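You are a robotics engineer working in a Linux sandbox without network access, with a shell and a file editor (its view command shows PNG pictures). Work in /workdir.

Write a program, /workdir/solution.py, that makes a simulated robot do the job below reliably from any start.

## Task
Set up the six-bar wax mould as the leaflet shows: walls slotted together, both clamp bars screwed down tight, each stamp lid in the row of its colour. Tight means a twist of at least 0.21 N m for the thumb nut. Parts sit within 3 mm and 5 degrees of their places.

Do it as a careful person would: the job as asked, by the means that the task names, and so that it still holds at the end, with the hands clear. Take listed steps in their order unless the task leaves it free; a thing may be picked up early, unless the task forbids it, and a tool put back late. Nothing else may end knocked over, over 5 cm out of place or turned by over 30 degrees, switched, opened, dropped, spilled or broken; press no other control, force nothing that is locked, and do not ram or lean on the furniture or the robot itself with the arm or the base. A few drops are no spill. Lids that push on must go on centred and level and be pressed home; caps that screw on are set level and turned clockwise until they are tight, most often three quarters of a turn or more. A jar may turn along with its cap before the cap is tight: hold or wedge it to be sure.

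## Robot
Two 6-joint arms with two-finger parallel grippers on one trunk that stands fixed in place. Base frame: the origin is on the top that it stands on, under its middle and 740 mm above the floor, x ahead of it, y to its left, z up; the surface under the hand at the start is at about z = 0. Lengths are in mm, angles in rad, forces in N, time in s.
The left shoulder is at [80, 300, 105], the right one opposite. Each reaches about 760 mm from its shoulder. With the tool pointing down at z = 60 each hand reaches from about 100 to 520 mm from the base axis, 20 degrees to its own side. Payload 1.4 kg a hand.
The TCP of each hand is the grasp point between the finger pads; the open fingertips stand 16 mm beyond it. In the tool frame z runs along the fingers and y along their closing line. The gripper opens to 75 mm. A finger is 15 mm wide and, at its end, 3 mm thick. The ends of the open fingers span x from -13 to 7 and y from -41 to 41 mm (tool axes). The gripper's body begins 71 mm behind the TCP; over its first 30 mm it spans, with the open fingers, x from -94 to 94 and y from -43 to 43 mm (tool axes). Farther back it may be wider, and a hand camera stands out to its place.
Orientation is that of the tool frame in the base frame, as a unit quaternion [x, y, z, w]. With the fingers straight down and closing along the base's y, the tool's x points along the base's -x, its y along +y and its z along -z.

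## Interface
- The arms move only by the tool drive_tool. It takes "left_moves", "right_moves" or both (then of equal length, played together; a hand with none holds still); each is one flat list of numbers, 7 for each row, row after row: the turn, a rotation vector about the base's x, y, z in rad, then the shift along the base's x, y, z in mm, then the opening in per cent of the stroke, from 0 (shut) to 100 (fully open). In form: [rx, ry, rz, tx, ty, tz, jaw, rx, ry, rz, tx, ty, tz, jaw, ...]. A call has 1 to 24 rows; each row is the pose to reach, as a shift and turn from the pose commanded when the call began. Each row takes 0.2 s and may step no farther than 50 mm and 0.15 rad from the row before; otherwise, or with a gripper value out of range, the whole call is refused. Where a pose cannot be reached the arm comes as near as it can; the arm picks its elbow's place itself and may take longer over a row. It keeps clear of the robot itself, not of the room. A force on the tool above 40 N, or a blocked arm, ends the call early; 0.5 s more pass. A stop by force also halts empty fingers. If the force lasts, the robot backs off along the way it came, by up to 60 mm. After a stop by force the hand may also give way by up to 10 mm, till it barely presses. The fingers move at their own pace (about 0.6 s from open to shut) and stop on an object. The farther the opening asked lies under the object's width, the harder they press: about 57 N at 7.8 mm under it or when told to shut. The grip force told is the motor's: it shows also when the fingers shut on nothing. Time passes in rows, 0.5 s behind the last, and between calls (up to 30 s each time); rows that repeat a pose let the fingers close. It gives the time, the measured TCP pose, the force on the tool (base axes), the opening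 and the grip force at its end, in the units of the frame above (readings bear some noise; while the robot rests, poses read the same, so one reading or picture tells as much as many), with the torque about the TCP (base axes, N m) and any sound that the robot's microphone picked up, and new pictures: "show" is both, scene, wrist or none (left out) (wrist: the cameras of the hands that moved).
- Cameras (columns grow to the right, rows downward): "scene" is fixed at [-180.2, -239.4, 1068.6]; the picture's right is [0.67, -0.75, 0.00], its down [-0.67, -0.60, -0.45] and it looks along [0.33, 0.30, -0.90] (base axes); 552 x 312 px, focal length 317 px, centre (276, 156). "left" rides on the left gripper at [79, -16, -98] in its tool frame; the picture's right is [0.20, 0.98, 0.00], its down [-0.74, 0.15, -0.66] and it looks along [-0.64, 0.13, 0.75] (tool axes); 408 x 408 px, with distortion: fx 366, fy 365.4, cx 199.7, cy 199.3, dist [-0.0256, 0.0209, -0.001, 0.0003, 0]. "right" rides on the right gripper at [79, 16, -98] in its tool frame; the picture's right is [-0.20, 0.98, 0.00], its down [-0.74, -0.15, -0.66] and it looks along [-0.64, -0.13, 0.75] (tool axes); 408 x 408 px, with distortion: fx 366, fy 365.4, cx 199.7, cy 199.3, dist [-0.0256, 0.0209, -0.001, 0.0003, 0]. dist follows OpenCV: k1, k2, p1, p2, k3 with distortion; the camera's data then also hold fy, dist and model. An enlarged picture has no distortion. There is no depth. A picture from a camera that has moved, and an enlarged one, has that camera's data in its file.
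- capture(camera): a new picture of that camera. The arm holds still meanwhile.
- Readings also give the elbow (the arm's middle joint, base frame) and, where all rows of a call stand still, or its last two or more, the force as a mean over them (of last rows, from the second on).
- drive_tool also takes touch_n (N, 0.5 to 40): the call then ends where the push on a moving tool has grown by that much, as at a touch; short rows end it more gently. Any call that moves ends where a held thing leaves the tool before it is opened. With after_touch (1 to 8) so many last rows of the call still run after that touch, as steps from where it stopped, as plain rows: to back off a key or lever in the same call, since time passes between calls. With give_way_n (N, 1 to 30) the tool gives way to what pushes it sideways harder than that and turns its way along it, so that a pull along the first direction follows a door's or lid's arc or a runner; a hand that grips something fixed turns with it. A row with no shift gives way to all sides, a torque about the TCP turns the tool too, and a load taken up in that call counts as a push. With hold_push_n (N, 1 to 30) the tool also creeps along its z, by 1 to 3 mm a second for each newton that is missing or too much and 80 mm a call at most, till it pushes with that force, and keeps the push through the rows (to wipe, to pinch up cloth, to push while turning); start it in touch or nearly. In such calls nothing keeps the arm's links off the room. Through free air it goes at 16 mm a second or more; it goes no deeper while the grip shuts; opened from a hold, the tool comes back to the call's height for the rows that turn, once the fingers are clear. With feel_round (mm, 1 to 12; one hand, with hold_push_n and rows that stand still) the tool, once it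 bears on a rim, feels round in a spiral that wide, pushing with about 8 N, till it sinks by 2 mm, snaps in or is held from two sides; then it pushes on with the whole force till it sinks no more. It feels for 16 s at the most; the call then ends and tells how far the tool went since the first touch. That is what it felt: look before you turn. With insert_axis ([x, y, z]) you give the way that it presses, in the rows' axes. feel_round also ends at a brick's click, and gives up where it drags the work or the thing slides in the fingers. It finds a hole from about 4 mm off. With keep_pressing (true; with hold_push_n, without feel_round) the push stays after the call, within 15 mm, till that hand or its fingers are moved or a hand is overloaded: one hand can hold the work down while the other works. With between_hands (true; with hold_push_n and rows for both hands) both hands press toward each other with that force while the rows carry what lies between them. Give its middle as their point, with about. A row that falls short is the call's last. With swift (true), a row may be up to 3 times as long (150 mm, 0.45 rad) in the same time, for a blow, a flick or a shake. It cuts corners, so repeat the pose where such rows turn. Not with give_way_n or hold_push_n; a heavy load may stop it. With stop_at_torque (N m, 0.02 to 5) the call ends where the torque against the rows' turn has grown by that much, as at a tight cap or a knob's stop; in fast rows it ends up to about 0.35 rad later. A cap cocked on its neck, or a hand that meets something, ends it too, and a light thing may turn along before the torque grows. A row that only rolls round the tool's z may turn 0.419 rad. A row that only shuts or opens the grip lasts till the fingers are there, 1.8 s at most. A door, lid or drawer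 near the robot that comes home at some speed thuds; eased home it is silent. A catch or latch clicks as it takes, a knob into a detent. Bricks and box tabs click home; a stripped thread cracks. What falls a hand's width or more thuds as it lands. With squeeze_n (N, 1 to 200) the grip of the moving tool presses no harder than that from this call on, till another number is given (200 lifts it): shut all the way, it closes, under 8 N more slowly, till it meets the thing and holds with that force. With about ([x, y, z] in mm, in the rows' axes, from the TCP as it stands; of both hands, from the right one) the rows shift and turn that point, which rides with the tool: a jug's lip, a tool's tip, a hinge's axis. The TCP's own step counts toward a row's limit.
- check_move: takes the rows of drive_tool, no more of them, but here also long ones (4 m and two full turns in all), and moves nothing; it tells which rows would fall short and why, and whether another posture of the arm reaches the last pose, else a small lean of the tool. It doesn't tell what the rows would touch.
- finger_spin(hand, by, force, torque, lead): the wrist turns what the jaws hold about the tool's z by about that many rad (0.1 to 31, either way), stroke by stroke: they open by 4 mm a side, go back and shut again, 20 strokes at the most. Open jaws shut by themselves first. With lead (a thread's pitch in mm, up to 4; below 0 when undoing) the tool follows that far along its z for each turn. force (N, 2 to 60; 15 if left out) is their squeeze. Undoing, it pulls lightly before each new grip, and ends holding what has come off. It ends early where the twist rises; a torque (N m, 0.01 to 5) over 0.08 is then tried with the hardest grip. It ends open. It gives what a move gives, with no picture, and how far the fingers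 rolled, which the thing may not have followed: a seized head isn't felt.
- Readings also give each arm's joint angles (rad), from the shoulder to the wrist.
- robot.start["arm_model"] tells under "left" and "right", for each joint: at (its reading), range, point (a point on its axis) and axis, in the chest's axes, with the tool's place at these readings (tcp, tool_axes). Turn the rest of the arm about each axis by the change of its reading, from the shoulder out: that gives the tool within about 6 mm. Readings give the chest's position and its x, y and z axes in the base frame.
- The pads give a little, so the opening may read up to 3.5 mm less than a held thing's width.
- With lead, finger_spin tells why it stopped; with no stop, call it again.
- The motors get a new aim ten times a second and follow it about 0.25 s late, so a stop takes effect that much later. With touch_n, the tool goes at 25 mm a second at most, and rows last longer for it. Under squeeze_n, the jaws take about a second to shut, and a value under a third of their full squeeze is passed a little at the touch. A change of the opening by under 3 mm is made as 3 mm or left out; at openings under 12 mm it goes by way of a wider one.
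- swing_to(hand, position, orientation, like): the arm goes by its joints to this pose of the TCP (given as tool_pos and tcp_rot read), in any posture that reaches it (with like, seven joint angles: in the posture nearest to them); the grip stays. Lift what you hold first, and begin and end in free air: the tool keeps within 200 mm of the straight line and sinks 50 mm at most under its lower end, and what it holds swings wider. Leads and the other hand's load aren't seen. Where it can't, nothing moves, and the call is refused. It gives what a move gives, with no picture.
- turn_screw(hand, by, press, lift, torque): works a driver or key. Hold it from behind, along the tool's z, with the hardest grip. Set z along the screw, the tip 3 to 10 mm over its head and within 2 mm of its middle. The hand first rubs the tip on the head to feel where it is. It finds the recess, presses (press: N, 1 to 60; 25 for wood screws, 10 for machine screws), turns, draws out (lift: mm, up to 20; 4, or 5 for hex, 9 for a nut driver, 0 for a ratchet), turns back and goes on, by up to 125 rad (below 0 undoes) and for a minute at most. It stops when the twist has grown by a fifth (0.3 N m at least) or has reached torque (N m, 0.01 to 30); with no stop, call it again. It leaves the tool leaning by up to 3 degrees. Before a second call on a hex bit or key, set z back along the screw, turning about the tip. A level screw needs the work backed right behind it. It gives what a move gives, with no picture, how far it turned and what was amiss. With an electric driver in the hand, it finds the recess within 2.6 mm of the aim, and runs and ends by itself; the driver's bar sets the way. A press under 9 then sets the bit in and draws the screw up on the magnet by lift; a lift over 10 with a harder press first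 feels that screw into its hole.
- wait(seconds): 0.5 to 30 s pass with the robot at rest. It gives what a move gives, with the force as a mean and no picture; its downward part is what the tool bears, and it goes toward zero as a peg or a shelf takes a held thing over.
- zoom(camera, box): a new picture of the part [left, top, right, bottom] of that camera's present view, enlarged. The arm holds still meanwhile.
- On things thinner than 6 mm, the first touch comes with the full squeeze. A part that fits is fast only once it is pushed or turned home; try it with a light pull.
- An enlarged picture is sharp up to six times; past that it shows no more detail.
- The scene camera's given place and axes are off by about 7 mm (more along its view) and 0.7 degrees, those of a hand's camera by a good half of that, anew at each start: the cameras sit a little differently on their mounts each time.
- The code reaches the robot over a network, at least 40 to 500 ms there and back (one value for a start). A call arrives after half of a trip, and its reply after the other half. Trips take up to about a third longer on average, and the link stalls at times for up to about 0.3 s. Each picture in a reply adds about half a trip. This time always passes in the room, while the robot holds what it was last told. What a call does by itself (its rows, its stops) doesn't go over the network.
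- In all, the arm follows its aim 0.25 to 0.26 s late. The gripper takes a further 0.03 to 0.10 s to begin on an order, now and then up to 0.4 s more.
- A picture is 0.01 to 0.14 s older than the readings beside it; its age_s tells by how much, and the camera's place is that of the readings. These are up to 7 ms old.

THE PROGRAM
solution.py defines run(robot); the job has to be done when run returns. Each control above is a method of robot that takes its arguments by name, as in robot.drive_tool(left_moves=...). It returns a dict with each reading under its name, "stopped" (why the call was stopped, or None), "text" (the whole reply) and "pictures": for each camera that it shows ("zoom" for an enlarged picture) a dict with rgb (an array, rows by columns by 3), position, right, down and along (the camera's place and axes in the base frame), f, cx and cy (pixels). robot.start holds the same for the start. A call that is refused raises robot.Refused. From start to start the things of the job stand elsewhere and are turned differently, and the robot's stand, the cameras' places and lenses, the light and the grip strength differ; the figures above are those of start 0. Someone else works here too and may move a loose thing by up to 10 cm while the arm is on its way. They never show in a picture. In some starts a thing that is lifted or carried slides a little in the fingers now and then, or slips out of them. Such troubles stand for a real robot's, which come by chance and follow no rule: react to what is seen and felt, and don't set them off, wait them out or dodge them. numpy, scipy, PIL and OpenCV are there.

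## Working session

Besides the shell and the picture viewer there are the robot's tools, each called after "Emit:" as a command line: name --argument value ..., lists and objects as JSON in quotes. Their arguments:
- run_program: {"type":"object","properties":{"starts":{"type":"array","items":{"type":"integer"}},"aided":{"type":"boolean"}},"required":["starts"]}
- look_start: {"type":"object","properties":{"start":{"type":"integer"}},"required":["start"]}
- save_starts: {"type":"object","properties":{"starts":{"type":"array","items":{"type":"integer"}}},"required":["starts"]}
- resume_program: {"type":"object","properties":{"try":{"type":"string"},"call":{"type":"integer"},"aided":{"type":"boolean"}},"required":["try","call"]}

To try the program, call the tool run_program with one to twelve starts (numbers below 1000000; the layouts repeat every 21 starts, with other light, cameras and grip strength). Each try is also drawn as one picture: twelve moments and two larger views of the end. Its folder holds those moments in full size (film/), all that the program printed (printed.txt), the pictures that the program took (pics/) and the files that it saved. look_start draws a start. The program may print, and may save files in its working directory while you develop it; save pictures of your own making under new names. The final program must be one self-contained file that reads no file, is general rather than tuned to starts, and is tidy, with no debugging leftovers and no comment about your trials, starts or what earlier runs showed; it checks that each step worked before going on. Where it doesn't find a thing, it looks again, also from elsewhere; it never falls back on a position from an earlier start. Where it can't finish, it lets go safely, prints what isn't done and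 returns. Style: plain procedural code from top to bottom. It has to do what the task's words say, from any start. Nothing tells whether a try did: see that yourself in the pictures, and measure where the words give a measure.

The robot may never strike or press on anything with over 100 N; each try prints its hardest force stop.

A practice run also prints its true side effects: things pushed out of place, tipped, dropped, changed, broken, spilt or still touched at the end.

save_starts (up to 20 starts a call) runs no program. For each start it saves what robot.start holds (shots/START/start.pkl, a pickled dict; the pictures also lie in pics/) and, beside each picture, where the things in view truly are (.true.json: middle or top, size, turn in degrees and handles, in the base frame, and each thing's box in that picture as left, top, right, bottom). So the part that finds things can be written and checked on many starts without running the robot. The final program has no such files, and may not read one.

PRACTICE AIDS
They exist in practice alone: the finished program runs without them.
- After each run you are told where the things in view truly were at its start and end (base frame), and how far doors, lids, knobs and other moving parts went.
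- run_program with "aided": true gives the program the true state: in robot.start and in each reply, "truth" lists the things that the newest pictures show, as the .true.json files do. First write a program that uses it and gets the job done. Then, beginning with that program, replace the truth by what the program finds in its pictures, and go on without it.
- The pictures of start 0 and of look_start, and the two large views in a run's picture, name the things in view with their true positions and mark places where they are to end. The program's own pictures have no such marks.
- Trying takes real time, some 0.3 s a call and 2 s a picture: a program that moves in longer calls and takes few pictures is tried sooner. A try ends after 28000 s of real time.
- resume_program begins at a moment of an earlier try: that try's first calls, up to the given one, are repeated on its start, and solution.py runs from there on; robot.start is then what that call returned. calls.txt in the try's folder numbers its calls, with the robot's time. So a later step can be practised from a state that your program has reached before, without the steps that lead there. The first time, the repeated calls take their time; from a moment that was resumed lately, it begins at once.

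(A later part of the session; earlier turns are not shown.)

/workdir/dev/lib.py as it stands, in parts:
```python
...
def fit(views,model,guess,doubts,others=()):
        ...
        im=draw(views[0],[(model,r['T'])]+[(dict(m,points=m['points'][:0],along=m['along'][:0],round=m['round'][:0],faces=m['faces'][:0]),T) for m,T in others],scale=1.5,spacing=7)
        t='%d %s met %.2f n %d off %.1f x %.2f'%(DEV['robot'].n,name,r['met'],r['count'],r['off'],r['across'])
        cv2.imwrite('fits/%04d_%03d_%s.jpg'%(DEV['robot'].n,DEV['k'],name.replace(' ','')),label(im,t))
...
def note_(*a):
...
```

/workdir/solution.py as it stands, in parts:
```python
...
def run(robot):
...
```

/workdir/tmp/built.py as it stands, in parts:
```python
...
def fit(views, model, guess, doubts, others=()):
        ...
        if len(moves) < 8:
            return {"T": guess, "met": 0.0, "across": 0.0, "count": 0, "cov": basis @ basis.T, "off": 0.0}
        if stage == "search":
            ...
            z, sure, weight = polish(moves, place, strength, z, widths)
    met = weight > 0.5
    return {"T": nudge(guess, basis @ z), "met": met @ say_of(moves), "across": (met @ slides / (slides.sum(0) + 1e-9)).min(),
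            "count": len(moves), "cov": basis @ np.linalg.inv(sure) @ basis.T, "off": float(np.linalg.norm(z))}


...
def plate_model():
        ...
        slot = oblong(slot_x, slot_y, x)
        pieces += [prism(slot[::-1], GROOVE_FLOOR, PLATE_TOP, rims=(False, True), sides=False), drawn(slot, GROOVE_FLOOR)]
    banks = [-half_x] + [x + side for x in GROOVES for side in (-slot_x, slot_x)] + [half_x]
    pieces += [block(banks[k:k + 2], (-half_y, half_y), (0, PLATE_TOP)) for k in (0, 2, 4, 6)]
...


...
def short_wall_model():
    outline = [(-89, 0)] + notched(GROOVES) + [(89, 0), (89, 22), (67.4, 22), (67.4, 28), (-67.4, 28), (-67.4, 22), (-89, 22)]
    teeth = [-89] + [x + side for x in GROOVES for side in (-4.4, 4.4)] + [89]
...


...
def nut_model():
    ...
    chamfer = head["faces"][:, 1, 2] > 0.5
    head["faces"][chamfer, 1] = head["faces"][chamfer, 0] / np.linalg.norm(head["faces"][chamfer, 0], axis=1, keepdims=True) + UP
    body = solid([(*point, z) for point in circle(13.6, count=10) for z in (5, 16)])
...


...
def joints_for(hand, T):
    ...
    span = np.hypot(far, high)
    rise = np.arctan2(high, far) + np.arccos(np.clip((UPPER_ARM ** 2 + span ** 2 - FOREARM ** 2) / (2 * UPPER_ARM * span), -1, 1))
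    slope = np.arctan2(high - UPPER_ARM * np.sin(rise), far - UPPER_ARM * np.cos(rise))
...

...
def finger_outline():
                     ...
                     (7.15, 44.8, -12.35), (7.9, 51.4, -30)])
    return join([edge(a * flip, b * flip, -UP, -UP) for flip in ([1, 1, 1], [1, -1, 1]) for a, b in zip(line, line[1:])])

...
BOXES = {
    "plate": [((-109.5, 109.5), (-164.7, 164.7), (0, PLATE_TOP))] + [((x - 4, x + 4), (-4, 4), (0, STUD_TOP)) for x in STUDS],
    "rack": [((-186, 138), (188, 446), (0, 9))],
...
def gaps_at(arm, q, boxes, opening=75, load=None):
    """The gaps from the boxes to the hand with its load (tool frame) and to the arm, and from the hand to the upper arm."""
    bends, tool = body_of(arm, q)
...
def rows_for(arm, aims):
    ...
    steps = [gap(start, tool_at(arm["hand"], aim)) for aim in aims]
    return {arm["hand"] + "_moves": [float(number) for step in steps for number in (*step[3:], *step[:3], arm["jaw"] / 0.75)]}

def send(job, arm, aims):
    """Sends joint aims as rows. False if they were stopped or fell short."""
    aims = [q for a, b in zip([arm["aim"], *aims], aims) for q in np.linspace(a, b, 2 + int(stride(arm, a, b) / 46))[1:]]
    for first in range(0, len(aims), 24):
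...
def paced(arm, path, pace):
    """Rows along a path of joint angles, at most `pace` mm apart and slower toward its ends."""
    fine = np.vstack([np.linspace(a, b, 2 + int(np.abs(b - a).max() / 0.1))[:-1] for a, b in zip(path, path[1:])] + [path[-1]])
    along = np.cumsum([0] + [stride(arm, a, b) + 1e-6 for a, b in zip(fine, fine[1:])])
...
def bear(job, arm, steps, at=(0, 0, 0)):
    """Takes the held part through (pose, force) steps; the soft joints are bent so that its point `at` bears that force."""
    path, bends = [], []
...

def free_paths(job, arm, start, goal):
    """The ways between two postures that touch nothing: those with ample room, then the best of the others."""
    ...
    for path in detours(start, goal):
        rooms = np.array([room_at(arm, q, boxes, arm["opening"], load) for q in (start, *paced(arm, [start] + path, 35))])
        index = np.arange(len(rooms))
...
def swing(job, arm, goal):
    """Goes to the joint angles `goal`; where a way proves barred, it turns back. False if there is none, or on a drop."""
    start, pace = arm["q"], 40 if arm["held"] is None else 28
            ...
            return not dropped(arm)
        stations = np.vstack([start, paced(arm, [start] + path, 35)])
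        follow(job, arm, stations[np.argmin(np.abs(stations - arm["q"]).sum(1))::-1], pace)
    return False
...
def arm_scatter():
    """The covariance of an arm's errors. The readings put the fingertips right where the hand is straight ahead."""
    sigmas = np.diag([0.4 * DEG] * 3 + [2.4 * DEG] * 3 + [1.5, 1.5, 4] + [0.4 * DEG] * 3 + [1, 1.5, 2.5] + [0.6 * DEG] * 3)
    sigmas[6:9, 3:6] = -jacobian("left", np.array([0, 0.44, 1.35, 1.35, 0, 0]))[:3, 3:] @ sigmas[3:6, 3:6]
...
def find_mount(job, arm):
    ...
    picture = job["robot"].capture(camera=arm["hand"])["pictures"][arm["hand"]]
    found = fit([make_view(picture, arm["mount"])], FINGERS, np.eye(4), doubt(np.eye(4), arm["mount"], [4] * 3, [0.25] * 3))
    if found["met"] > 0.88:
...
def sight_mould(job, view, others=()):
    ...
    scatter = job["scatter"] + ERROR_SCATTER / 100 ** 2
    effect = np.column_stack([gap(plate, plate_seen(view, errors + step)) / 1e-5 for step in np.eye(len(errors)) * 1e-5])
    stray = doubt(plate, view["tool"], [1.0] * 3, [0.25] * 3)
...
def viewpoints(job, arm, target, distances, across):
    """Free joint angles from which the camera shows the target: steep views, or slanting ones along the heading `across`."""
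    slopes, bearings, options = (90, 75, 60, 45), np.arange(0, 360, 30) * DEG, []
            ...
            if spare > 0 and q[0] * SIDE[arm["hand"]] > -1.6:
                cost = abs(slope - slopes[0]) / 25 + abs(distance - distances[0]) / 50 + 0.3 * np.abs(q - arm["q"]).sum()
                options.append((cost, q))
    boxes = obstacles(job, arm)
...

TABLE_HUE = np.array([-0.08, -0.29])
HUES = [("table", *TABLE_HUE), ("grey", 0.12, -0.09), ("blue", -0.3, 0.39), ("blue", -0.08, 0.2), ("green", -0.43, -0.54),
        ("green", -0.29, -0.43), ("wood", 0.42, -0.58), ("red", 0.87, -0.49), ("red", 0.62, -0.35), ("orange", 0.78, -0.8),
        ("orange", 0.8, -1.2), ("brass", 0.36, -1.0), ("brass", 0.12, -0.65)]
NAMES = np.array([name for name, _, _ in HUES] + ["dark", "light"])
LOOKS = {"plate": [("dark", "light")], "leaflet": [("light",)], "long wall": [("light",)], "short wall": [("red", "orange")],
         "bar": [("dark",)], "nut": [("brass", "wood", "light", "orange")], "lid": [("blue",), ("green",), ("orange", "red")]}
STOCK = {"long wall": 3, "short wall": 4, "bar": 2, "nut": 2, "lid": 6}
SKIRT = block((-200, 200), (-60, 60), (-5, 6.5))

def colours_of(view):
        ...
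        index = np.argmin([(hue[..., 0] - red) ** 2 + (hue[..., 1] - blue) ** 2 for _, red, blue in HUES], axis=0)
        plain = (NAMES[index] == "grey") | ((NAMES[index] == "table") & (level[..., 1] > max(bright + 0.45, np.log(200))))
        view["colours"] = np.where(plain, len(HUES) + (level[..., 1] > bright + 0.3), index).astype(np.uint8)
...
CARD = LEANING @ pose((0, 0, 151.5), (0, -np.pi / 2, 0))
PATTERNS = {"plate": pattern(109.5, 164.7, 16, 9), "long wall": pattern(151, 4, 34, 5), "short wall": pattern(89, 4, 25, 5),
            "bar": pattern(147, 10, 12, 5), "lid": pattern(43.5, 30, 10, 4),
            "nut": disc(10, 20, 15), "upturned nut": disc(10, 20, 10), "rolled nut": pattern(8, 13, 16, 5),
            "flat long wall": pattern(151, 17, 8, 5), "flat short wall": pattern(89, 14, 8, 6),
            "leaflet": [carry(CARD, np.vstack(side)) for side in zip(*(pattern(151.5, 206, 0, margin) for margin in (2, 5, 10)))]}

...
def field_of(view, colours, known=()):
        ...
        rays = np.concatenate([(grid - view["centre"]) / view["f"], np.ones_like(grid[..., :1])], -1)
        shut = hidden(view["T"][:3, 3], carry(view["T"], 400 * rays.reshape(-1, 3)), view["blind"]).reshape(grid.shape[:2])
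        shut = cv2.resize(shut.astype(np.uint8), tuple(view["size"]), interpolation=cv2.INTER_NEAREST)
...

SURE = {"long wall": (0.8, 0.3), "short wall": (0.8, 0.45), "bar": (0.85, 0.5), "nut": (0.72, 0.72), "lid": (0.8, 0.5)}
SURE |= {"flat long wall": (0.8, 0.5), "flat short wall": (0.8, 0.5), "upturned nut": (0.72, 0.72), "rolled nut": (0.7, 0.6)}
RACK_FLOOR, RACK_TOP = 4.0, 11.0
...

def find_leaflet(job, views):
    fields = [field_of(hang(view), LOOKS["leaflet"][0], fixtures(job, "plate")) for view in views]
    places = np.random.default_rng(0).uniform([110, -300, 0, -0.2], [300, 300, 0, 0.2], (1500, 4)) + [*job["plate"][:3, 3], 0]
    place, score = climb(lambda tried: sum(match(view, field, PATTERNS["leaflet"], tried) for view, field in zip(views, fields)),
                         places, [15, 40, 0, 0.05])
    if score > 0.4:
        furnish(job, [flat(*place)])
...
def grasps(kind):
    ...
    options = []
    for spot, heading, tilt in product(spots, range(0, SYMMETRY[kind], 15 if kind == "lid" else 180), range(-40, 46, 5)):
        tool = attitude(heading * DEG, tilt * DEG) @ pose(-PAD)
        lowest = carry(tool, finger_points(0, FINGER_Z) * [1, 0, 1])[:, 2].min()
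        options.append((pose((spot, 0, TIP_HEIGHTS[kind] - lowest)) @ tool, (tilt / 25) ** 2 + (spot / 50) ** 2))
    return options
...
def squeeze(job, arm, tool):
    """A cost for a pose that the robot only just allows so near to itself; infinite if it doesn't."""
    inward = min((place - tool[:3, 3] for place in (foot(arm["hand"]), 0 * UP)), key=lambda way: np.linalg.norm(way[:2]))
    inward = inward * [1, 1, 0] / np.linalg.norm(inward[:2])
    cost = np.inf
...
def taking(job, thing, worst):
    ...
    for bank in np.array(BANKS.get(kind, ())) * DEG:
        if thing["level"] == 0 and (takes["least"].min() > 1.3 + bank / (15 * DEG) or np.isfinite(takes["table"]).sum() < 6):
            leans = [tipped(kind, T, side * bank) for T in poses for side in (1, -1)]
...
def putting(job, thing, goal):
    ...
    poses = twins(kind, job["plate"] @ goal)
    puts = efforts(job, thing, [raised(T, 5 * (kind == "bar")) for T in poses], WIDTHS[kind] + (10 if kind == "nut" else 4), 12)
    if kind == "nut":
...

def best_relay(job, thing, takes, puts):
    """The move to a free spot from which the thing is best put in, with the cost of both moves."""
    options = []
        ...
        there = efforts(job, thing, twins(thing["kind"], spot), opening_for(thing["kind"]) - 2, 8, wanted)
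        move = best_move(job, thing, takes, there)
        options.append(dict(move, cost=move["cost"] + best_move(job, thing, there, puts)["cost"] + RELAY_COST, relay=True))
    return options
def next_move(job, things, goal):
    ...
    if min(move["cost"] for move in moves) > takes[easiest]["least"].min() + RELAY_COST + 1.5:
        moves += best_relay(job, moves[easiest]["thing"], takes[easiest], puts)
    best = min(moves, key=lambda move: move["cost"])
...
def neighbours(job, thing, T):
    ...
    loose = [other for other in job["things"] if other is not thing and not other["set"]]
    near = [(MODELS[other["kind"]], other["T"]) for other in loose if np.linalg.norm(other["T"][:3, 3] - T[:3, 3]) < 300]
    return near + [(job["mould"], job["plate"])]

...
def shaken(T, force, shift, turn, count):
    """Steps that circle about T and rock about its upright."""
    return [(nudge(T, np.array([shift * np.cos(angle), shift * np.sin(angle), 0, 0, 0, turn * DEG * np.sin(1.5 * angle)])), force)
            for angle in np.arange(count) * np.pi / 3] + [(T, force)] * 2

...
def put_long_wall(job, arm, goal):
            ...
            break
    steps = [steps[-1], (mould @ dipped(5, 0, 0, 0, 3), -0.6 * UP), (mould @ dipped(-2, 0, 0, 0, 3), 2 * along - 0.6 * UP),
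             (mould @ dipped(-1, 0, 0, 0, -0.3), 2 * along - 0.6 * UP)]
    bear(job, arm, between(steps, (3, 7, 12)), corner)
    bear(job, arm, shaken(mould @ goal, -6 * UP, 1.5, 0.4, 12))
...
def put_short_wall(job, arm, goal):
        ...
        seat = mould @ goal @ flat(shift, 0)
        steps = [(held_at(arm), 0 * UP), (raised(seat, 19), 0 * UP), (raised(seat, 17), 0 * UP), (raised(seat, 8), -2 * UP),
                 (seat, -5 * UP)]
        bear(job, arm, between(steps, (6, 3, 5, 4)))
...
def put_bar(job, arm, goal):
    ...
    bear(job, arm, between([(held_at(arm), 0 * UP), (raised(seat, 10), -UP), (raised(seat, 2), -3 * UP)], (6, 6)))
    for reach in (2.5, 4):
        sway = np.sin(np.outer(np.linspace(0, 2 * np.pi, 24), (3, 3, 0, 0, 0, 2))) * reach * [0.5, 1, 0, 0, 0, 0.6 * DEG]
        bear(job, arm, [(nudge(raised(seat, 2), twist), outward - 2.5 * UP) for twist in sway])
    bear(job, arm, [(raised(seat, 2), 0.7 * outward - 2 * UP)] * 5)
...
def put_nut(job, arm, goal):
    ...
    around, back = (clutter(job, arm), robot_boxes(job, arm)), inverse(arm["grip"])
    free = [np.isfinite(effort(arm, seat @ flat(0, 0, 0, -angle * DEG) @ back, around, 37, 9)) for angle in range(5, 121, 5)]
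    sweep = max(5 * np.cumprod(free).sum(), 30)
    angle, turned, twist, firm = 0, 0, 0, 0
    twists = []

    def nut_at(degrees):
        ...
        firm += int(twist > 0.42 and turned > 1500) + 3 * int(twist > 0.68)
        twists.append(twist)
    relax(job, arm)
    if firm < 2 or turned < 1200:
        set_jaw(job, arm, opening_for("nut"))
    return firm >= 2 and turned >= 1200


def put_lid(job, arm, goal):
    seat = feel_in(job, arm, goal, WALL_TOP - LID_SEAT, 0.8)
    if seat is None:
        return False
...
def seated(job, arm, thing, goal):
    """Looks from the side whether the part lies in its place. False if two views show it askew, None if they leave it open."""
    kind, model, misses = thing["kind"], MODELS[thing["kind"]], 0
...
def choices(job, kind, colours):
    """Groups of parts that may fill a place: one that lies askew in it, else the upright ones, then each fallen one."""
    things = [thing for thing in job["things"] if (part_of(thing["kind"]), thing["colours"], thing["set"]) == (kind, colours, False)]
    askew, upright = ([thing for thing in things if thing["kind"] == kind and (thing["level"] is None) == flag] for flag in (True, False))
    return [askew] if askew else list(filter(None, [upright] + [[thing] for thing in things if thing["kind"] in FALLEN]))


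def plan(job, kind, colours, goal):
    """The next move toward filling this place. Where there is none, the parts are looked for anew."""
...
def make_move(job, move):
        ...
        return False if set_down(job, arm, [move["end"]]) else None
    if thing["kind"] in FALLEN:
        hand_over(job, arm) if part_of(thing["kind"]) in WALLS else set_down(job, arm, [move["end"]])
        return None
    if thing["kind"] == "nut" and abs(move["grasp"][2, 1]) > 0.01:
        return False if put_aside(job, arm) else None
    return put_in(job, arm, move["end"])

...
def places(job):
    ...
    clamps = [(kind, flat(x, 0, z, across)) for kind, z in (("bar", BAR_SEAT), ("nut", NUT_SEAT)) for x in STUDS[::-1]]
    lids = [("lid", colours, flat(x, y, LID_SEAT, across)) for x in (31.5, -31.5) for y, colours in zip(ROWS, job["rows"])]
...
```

```bash
cd /workdir; cat > tmp/tidy1.py <<'EOF'
import sys; sys.path.insert(0,'dev'); from ed import sub
sub('b_fit.py','''    met = weight > 0.5
    return {"T": nudge(guess, basis @ z), "met": met @ say_of(moves), "across": (met @ slides / (slides.sum(0) + 1e-9)).min(),
            "count": len(moves), "cov": basis @ np.linalg.inv(sure) @ basis.T, "off": float(np.linalg.norm(z))}''',
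'''    met = weight > 0.5
    return {"T": nudge(guess, basis @ z), "cov": basis @ np.linalg.inv(sure) @ basis.T, "count": len(moves),
            "met": met @ say_of(moves), "across": (met @ slides / (slides.sum(0) + 1e-9)).min()}''')
sub('b_fit.py','''{"T": guess, "met": 0.0, "across": 0.0, "count": 0, "cov": basis @ basis.T, "off": 0.0}''','''{"T": guess, "cov": basis @ basis.T, "count": 0, "met": 0.0, "across": 0.0}''')
sub('c_models.py','''        pieces += [prism(slot[::-1], GROOVE_FLOOR, PLATE_TOP, rims=(False, True), sides=False), drawn(slot, GROOVE_FLOOR)]''',
'''        pieces += [prism(slot[::-1], GROOVE_FLOOR, PLATE_TOP, rims=(False, True), sides=False),
                   drawn(slot, GROOVE_FLOOR)]''')
sub('c_models.py','''    outline = [(-89, 0)] + notched(GROOVES) + [(89, 0), (89, 22), (67.4, 22), (67.4, 28), (-67.4, 28), (-67.4, 22), (-89, 22)]''',
'''    outline = [(-89, 0)] + notched(GROOVES) + [(89, 0)]
    outline += [(89, 22), (67.4, 22), (67.4, 28), (-67.4, 28), (-67.4, 22), (-89, 22)]''')
sub('c_models.py','''    head["faces"][chamfer, 1] = head["faces"][chamfer, 0] / np.linalg.norm(head["faces"][chamfer, 0], axis=1, keepdims=True) + UP''',
'''    outward = head["faces"][chamfer, 0]
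    head["faces"][chamfer, 1] = outward / np.linalg.norm(outward, axis=1, keepdims=True) + UP''')
sub('d_kin.py','''    rise = np.arctan2(high, far) + np.arccos(np.clip((UPPER_ARM ** 2 + span ** 2 - FOREARM ** 2) / (2 * UPPER_ARM * span), -1, 1))''',
'''    cosine = (UPPER_ARM ** 2 + span ** 2 - FOREARM ** 2) / (2 * UPPER_ARM * span)
    rise = np.arctan2(high, far) + np.arccos(np.clip(cosine, -1, 1))''')
sub('e_room.py','''    return join([edge(a * flip, b * flip, -UP, -UP) for flip in ([1, 1, 1], [1, -1, 1]) for a, b in zip(line, line[1:])])''',
'''    return join([edge(a, b, -UP, -UP) for side in (line, line * [1, -1, 1]) for a, b in zip(side, side[1:])])''')
sub('e_room.py','''    "plate": [((-109.5, 109.5), (-164.7, 164.7), (0, PLATE_TOP))] + [((x - 4, x + 4), (-4, 4), (0, STUD_TOP)) for x in STUDS],''',
'''    "plate": [((-109.5, 109.5), (-164.7, 164.7), (0, PLATE_TOP)),
              *(((x - 4, x + 4), (-4, 4), (0, STUD_TOP)) for x in STUDS)],''')
sub('e_room.py','''    """The gaps from the boxes to the hand with its load (tool frame) and to the arm, and from the hand to the upper arm."""''',
'''    """Three gaps: from the boxes to the hand with its load (tool frame) and to the arm, and from hand to upper arm."""''')
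sub('f_move.py','''    return {arm["hand"] + "_moves": [float(number) for step in steps for number in (*step[3:], *step[:3], arm["jaw"] / 0.75)]}''',
'''    rows = [(*step[3:], *step[:3], arm["jaw"] / 0.75) for step in steps]
    return {arm["hand"] + "_moves": [float(number) for row in rows for number in row]}''')
sub('f_move.py','''    aims = [q for a, b in zip([arm["aim"], *aims], aims) for q in np.linspace(a, b, 2 + int(stride(arm, a, b) / 46))[1:]]''',
'''    legs = zip([arm["aim"], *aims], aims)
    aims = [q for a, b in legs for q in np.linspace(a, b, 2 + int(stride(arm, a, b) / 46))[1:]]''')
sub('f_move.py','''    fine = np.vstack([np.linspace(a, b, 2 + int(np.abs(b - a).max() / 0.1))[:-1] for a, b in zip(path, path[1:])] + [path[-1]])''',
'''    legs = [np.linspace(a, b, 2 + int(np.abs(b - a).max() / 0.1))[:-1] for a, b in zip(path, path[1:])]
    fine = np.vstack(legs + [path[-1]])''')
sub('f_move.py','''    """Takes the held part through (pose, force) steps; the soft joints are bent so that its point `at` bears that force."""''',
'''    """Takes the held part through (pose, force) steps, bending the soft joints so that its point `at` presses so."""''')
sub('f_move.py','''        rooms = np.array([room_at(arm, q, boxes, arm["opening"], load) for q in (start, *paced(arm, [start] + path, 35))])''',
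'''        rooms = np.array([room_at(arm, q, boxes, arm["opening"], load) for q in stations(arm, start, path)])''')
sub('f_move.py','''def free_paths(job, arm, start, goal):''','''def stations(arm, start, path):
    return np.vstack([start, paced(arm, [start] + path, 35)])


def free_paths(job, arm, start, goal):''')
sub('f_move.py','''    """Goes to the joint angles `goal`; where a way proves barred, it turns back. False if there is none, or on a drop."""''',
'''    """Goes to the joint angles `goal`, turning back where a way proves barred. False without a way, or on a drop."""''')
sub('f_move.py','''        stations = np.vstack([start, paced(arm, [start] + path, 35)])
        follow(job, arm, stations[np.argmin(np.abs(stations - arm["q"]).sum(1))::-1], pace)''',
'''        passed = stations(arm, start, path)
        follow(job, arm, passed[np.argmin(np.abs(passed - arm["q"]).sum(1))::-1], pace)''')
sub('g_sight.py','''    sigmas = np.diag([0.4 * DEG] * 3 + [2.4 * DEG] * 3 + [1.5, 1.5, 4] + [0.4 * DEG] * 3 + [1, 1.5, 2.5] + [0.6 * DEG] * 3)''',
'''    at_joints = [0.4 * DEG] * 3 + [2.4 * DEG] * 3
    at_foot, at_tool = [1.5, 1.5, 4] + [0.4 * DEG] * 3, [1, 1.5, 2.5] + [0.6 * DEG] * 3
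    sigmas = np.diag(at_joints + at_foot + at_tool)''')
sub('g_sight.py','''    found = fit([make_view(picture, arm["mount"])], FINGERS, np.eye(4), doubt(np.eye(4), arm["mount"], [4] * 3, [0.25] * 3))''',
'''    doubts = doubt(np.eye(4), arm["mount"], [4] * 3, [0.25] * 3)
    found = fit([make_view(picture, arm["mount"])], FINGERS, np.eye(4), doubts)''')
sub('g_sight.py','''    effect = np.column_stack([gap(plate, plate_seen(view, errors + step)) / 1e-5 for step in np.eye(len(errors)) * 1e-5])''',
'''    steps = np.eye(len(errors)) * 1e-5
    effect = np.column_stack([gap(plate, plate_seen(view, errors + step)) / 1e-5 for step in steps])''')
sub('g_sight.py','''    """Free joint angles from which the camera shows the target: steep views, or slanting ones along the heading `across`."""''',
'''    """Free joint angles from which the camera shows the target: from above, or aslant along the heading `across`."""''')
sub('g_sight.py','''                cost = abs(slope - slopes[0]) / 25 + abs(distance - distances[0]) / 50 + 0.3 * np.abs(q - arm["q"]).sum()
                options.append((cost, q))''','''                cost = abs(slope - slopes[0]) / 25 + abs(distance - distances[0]) / 50
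                options.append((cost + 0.3 * np.abs(q - arm["q"]).sum(), q))''')
sub('h_spot.py','''HUES = [("table", *TABLE_HUE), ("grey", 0.12, -0.09), ("blue", -0.3, 0.39), ("blue", -0.08, 0.2), ("green", -0.43, -0.54),
        ("green", -0.29, -0.43), ("wood", 0.42, -0.58), ("red", 0.87, -0.49), ("red", 0.62, -0.35), ("orange", 0.78, -0.8),
        ("orange", 0.8, -1.2), ("brass", 0.36, -1.0), ("brass", 0.12, -0.65)]''',
'''HUES = [("table", *TABLE_HUE), ("grey", 0.12, -0.09), ("blue", -0.3, 0.39), ("blue", -0.08, 0.2),
        ("green", -0.43, -0.54), ("green", -0.29, -0.43), ("wood", 0.42, -0.58),
        ("red", 0.87, -0.49), ("red", 0.62, -0.35), ("orange", 0.78, -0.8), ("orange", 0.8, -1.2),
        ("brass", 0.36, -1.0), ("brass", 0.12, -0.65)]''')
sub('h_spot.py','''TABLE_HUE = np.array''','''# A hue is the pair log(red / green), log(blue / green).
TABLE_HUE = np.array''')
sub('h_spot.py','''LOOKS = {"plate": [("dark", "light")], "leaflet": [("light",)], "long wall": [("light",)], "short wall": [("red", "orange")],
         "bar": [("dark",)], "nut": [("brass", "wood", "light", "orange")], "lid": [("blue",), ("green",), ("orange", "red")]}''',
'''
# For each kind, the sorts that it comes in, each with the colours that it may show.
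LOOKS = {"plate": [("dark", "light")], "leaflet": [("light",)], "long wall": [("light",)],
         "short wall": [("red", "orange")], "bar": [("dark",)], "nut": [("brass", "wood", "light", "orange")],
         "lid": [("blue",), ("green",), ("orange", "red")]}''')
sub('h_spot.py','''SKIRT = block(''','''
# What the rack may hide of a wall's foot.
SKIRT = block(''')
sub('h_spot.py','''        plain = (NAMES[index] == "grey") | ((NAMES[index] == "table") & (level[..., 1] > max(bright + 0.45, np.log(200))))''',
'''        glare = (NAMES[index] == "table") & (level[..., 1] > max(bright + 0.45, np.log(200)))
        plain = (NAMES[index] == "grey") | glare''')
sub('h_spot.py','''PATTERNS = {"plate": pattern(109.5, 164.7, 16, 9), "long wall": pattern(151, 4, 34, 5), "short wall": pattern(89, 4, 25, 5),
            "bar": pattern(147, 10, 12, 5), "lid": pattern(43.5, 30, 10, 4),''',
'''CARD_RIMS = [pattern(151.5, 206, 0, margin) for margin in (2, 5, 10)]
PATTERNS = {"plate": pattern(109.5, 164.7, 16, 9), "bar": pattern(147, 10, 12, 5), "lid": pattern(43.5, 30, 10, 4),
            "long wall": pattern(151, 4, 34, 5), "short wall": pattern(89, 4, 25, 5),''')
sub('h_spot.py','''zip(*(pattern(151.5, 206, 0, margin) for margin in (2, 5, 10)))]}''','''zip(*CARD_RIMS)]}''')
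sub('h_spot.py','''        shut = hidden(view["T"][:3, 3], carry(view["T"], 400 * rays.reshape(-1, 3)), view["blind"]).reshape(grid.shape[:2])''',
'''        ends = carry(view["T"], 400 * rays.reshape(-1, 3))
        shut = hidden(view["T"][:3, 3], ends, view["blind"]).reshape(grid.shape[:2])''')
sub('i_survey.py','''SURE = {"long wall": (0.8, 0.3), "short wall": (0.8, 0.45), "bar": (0.85, 0.5), "nut": (0.72, 0.72), "lid": (0.8, 0.5)}
SURE |= {"flat long wall": (0.8, 0.5), "flat short wall": (0.8, 0.5), "upturned nut": (0.72, 0.72), "rolled nut": (0.7, 0.6)}''',
'''# How well the edges and the colours must agree for a sighting to count.
SURE = {"long wall": (0.8, 0.3), "short wall": (0.8, 0.45), "bar": (0.85, 0.5), "nut": (0.72, 0.72), "lid": (0.8, 0.5),
        "flat long wall": (0.8, 0.5), "flat short wall": (0.8, 0.5),
        "upturned nut": (0.72, 0.72), "rolled nut": (0.7, 0.6)}''')
sub('i_survey.py','''def find_leaflet(job, views):
    fields = [field_of(hang(view), LOOKS["leaflet"][0], fixtures(job, "plate")) for view in views]
    places = np.random.default_rng(0).uniform([110, -300, 0, -0.2], [300, 300, 0, 0.2], (1500, 4)) + [*job["plate"][:3, 3], 0]
    place, score = climb(lambda tried: sum(match(view, field, PATTERNS["leaflet"], tried) for view, field in zip(views, fields)),
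                         places, [15, 40, 0, 0.05])''','''def find_leaflet(job, views):
    """Finds the card that leans behind the plate, so that the arms keep clear of it."""
    fields = [(view, field_of(hang(view), LOOKS["leaflet"][0], fixtures(job, "plate"))) for view in views]
    places = np.random.default_rng(0).uniform([110, -300, 0, -0.2], [300, 300, 0, 0.2], (1500, 4))
    place, score = climb(lambda tried: sum(match(view, field, PATTERNS["leaflet"], tried) for view, field in fields),
                         places + [*job["plate"][:3, 3], 0], [15, 40, 0, 0.05])''')
sub('j_plan.py','''        options.append((pose((spot, 0, TIP_HEIGHTS[kind] - lowest)) @ tool, (tilt / 25) ** 2 + (spot / 50) ** 2))''','''XX''') if 0 else None
sub('j_plan.py','''    for spot, heading, tilt in product(spots, range(0, SYMMETRY[kind], 15 if kind == "lid" else 180), range(-40, 46, 5)):''',
'''    headings = range(0, SYMMETRY[kind], 15 if kind == "lid" else 180)
    for spot, heading, tilt in product(spots, headings, range(-40, 46, 5)):''')
sub('j_plan.py','''    inward = min((place - tool[:3, 3] for place in (foot(arm["hand"]), 0 * UP)), key=lambda way: np.linalg.norm(way[:2]))
    inward = inward * [1, 1, 0] / np.linalg.norm(inward[:2])''','''    inward = min(((place - tool[:3, 3]) * [1, 1, 0] for place in (foot(arm["hand"]), 0 * UP)), key=np.linalg.norm)
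    inward /= np.linalg.norm(inward)''')
sub('j_plan.py','''        if thing["level"] == 0 and (takes["least"].min() > 1.3 + bank / (15 * DEG) or np.isfinite(takes["table"]).sum() < 6):''',
'''        hard = takes["least"].min() > 1.3 + bank / (15 * DEG) or np.isfinite(takes["table"]).sum() < 6
        if thing["level"] == 0 and hard:''')
sub('j_plan.py','''    puts = efforts(job, thing, [raised(T, 5 * (kind == "bar")) for T in poses], WIDTHS[kind] + (10 if kind == "nut" else 4), 12)''',
'''    opening = WIDTHS[kind] + (10 if kind == "nut" else 4)
    puts = efforts(job, thing, [raised(T, 5 * (kind == "bar")) for T in poses], opening, 12)''')
sub('j_plan.py','''        move = best_move(job, thing, takes, there)
        options.append(dict(move, cost=move["cost"] + best_move(job, thing, there, puts)["cost"] + RELAY_COST, relay=True))''',
'''        first, second = best_move(job, thing, takes, there), best_move(job, thing, there, puts)
        options.append(dict(first, cost=first["cost"] + second["cost"] + RELAY_COST, relay=True))''')
sub('j_plan.py','''def best_relay(job, thing, takes, puts):
    """The move to a free spot from which the thing is best put in, with the cost of both moves."""''','''def relays(job, thing, takes, puts):
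    """Moves to free spots from which the thing is then put in, each with the cost of both moves."""''')
sub('j_plan.py','moves += best_relay(','moves += relays(')
sub('k_pick.py','''    near = [(MODELS[other["kind"]], other["T"]) for other in loose if np.linalg.norm(other["T"][:3, 3] - T[:3, 3]) < 300]
    return near + [(job["mould"], job["plate"])]''','''    near = [other for other in loose if np.linalg.norm(other["T"][:3, 3] - T[:3, 3]) < 300]
    return [(MODELS[other["kind"]], other["T"]) for other in near] + [(job["mould"], job["plate"])]''')
sub('l_place.py','''    return [(nudge(T, np.array([shift * np.cos(angle), shift * np.sin(angle), 0, 0, 0, turn * DEG * np.sin(1.5 * angle)])), force)
            for angle in np.arange(count) * np.pi / 3] + [(T, force)] * 2''','''    twists = [np.array([shift * np.cos(angle), shift * np.sin(angle), 0, 0, 0, turn * DEG * np.sin(1.5 * angle)])
              for angle in np.arange(count) * np.pi / 3]
    return [(nudge(T, twist), force) for twist in twists] + [(T, force)] * 2''')
sub('l_place.py','''    steps = [steps[-1], (mould @ dipped(5, 0, 0, 0, 3), -0.6 * UP), (mould @ dipped(-2, 0, 0, 0, 3), 2 * along - 0.6 * UP),
''','''    steps = [steps[-1], (mould @ dipped(5, 0, 0, 0, 3), -0.6 * UP),
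             (mould @ dipped(-2, 0, 0, 0, 3), 2 * along - 0.6 * UP),
''')
sub('l_place.py','''        steps = [(held_at(arm), 0 * UP), (raised(seat, 19), 0 * UP), (raised(seat, 17), 0 * UP), (raised(seat, 8), -2 * UP),
                 (seat, -5 * UP)]''','''        steps = [(held_at(arm), 0 * UP), (raised(seat, 19), 0 * UP), (raised(seat, 17), 0 * UP),
                 (raised(seat, 8), -2 * UP), (seat, -5 * UP)]''')
sub('l_place.py','''    for reach in (2.5, 4):
        sway = np.sin(np.outer(np.linspace(0, 2 * np.pi, 24), (3, 3, 0, 0, 0, 2))) * reach * [0.5, 1, 0, 0, 0, 0.6 * DEG]
        bear(job, arm, [(nudge(raised(seat, 2), twist), outward - 2.5 * UP) for twist in sway])''','''    sway = np.sin(np.outer(np.linspace(0, 2 * np.pi, 24), (3, 3, 0, 0, 0, 2))) * [0.5, 1, 0, 0, 0, 0.6 * DEG]
    for reach in (2.5, 4):
        bear(job, arm, [(nudge(raised(seat, 2), reach * twist), outward - 2.5 * UP) for twist in sway])''')
sub('l_place.py','''    free = [np.isfinite(effort(arm, seat @ flat(0, 0, 0, -angle * DEG) @ back, around, 37, 9)) for angle in range(5, 121, 5)]
    sweep = max(5 * np.cumprod(free).sum(), 30)
    angle, turned, twist, firm = 0, 0, 0, 0
    twists = []
''','''    costs = [effort(arm, seat @ flat(0, 0, 0, -angle * DEG) @ back, around, 37, 9) for angle in range(5, 121, 5)]
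    sweep = max(5 * np.cumprod(np.isfinite(costs)).sum(), 30)
    angle, turned, twist, firm = 0, 0, 0, 0
''')
sub('l_place.py','''        twists.append(twist)
    note_("sweep", sweep, "turned", turned, "twists", np.max(twists[:30]), np.array(twists[-14:]))
    relax(job, arm)
    if firm < 2 or turned < 1200:
        set_jaw(job, arm, opening_for("nut"))
    return firm >= 2 and turned >= 1200''','''        note_twist(twist)
    note_sweep(sweep, turned)
    relax(job, arm)
    tight = firm >= 2 and turned >= 1200
    if not tight:
        set_jaw(job, arm, opening_for("nut"))
    return tight''')
sub('l_place.py','''def put_lid(job, arm, goal):
''','''def put_lid(job, arm, goal):
    """Finds the cell's mouth and presses the lid's plug into it."""
''')
sub('m_main.py','''    """Looks from the side whether the part lies in its place. False if two views show it askew, None if they leave it open."""''',
'''    """Looks from the side whether the part is in its place. False if two views show it askew, None if they are unclear."""''')
sub('m_main.py','''    """Looks from the side whether the part is in its place. False if two views show it askew, None if they are unclear."""''',
'''    """Looks from the side whether the part is in its place. False if two views show it askew, None if unclear."""''')
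sub('m_main.py','''    """Groups of parts that may fill a place: one that lies askew in it, else the upright ones, then each fallen one."""
    things = [thing for thing in job["things"] if (part_of(thing["kind"]), thing["colours"], thing["set"]) == (kind, colours, False)]
    askew, upright = ([thing for thing in things if thing["kind"] == kind and (thing["level"] is None) == flag] for flag in (True, False))
    return [askew] if askew else list(filter(None, [upright] + [[thing] for thing in things if thing["kind"] in FALLEN]))''',
'''    """Groups of parts that may fill a place: one that lies askew in it, else the upright ones, then each fallen one."""
    loose = [thing for thing in job["things"] if not thing["set"]]
    things = [thing for thing in loose if (part_of(thing["kind"]), thing["colours"]) == (kind, colours)]
    upright = [thing for thing in things if thing["kind"] == kind]
    askew = [thing for thing in upright if thing["level"] is None]
    fallen = [[thing] for thing in things if thing["kind"] in FALLEN]
    return [askew] if askew else [group for group in [upright] + fallen if group]''')
sub('m_main.py','''    if thing["kind"] in FALLEN:
        hand_over(job, arm) if part_of(thing["kind"]) in WALLS else set_down(job, arm, [move["end"]])
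        return None''','''    if thing["kind"] in FALLEN:
        if part_of(thing["kind"]) in WALLS:
            hand_over(job, arm)
        else:
            set_down(job, arm, [move["end"]])
        return None''')
sub('m_main.py','''    lids = [("lid", colours, flat(x, y, LID_SEAT, across)) for x in (31.5, -31.5) for y, colours in zip(ROWS, job["rows"])]''',
'''    rows = list(zip(ROWS, job["rows"]))
    lids = [("lid", colours, flat(x, y, LID_SEAT, across)) for x in (31.5, -31.5) for y, colours in rows]''')
EOF
python3 tmp/tidy1.py; sed -i "s/ r\['off'\],/ 0,/; s/r\['count'\],r\['off'\]/r['count'],0/" dev/lib.py
cat >> dev/lib.py <<'EOF'
TW=[]
def note_twist(t): TW.append(t)
def note_sweep(sweep,turned):
    note_('sweep',sweep,'turned',turned,'twists',np.max(TW[:30],initial=0),np.array(TW[-14:])); TW.clear()
EOF
grep -n '"off"' src/*.py; grep -n "'off'" dev/lib.py; python3 dev/build.py tmp/built.py; awk 'length>120 {print FILENAME":"FNR": "$0}' tmp/built.py
```

```text
unused: [] twice: []
2060 lines; longest 120
```

```bash
cd /workdir; python3 dev/build.py; cp solution.py tmp/final_058.py; grep -n "note_\|print(\|open(" solution.py
```

```text
unused: [] twice: []
2060 lines; longest 120
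2052:        print("The robot refused a call:", refusal)
2059:    print("Not in place: " + ", ".join(left) if left else "The mould is set up.")
```

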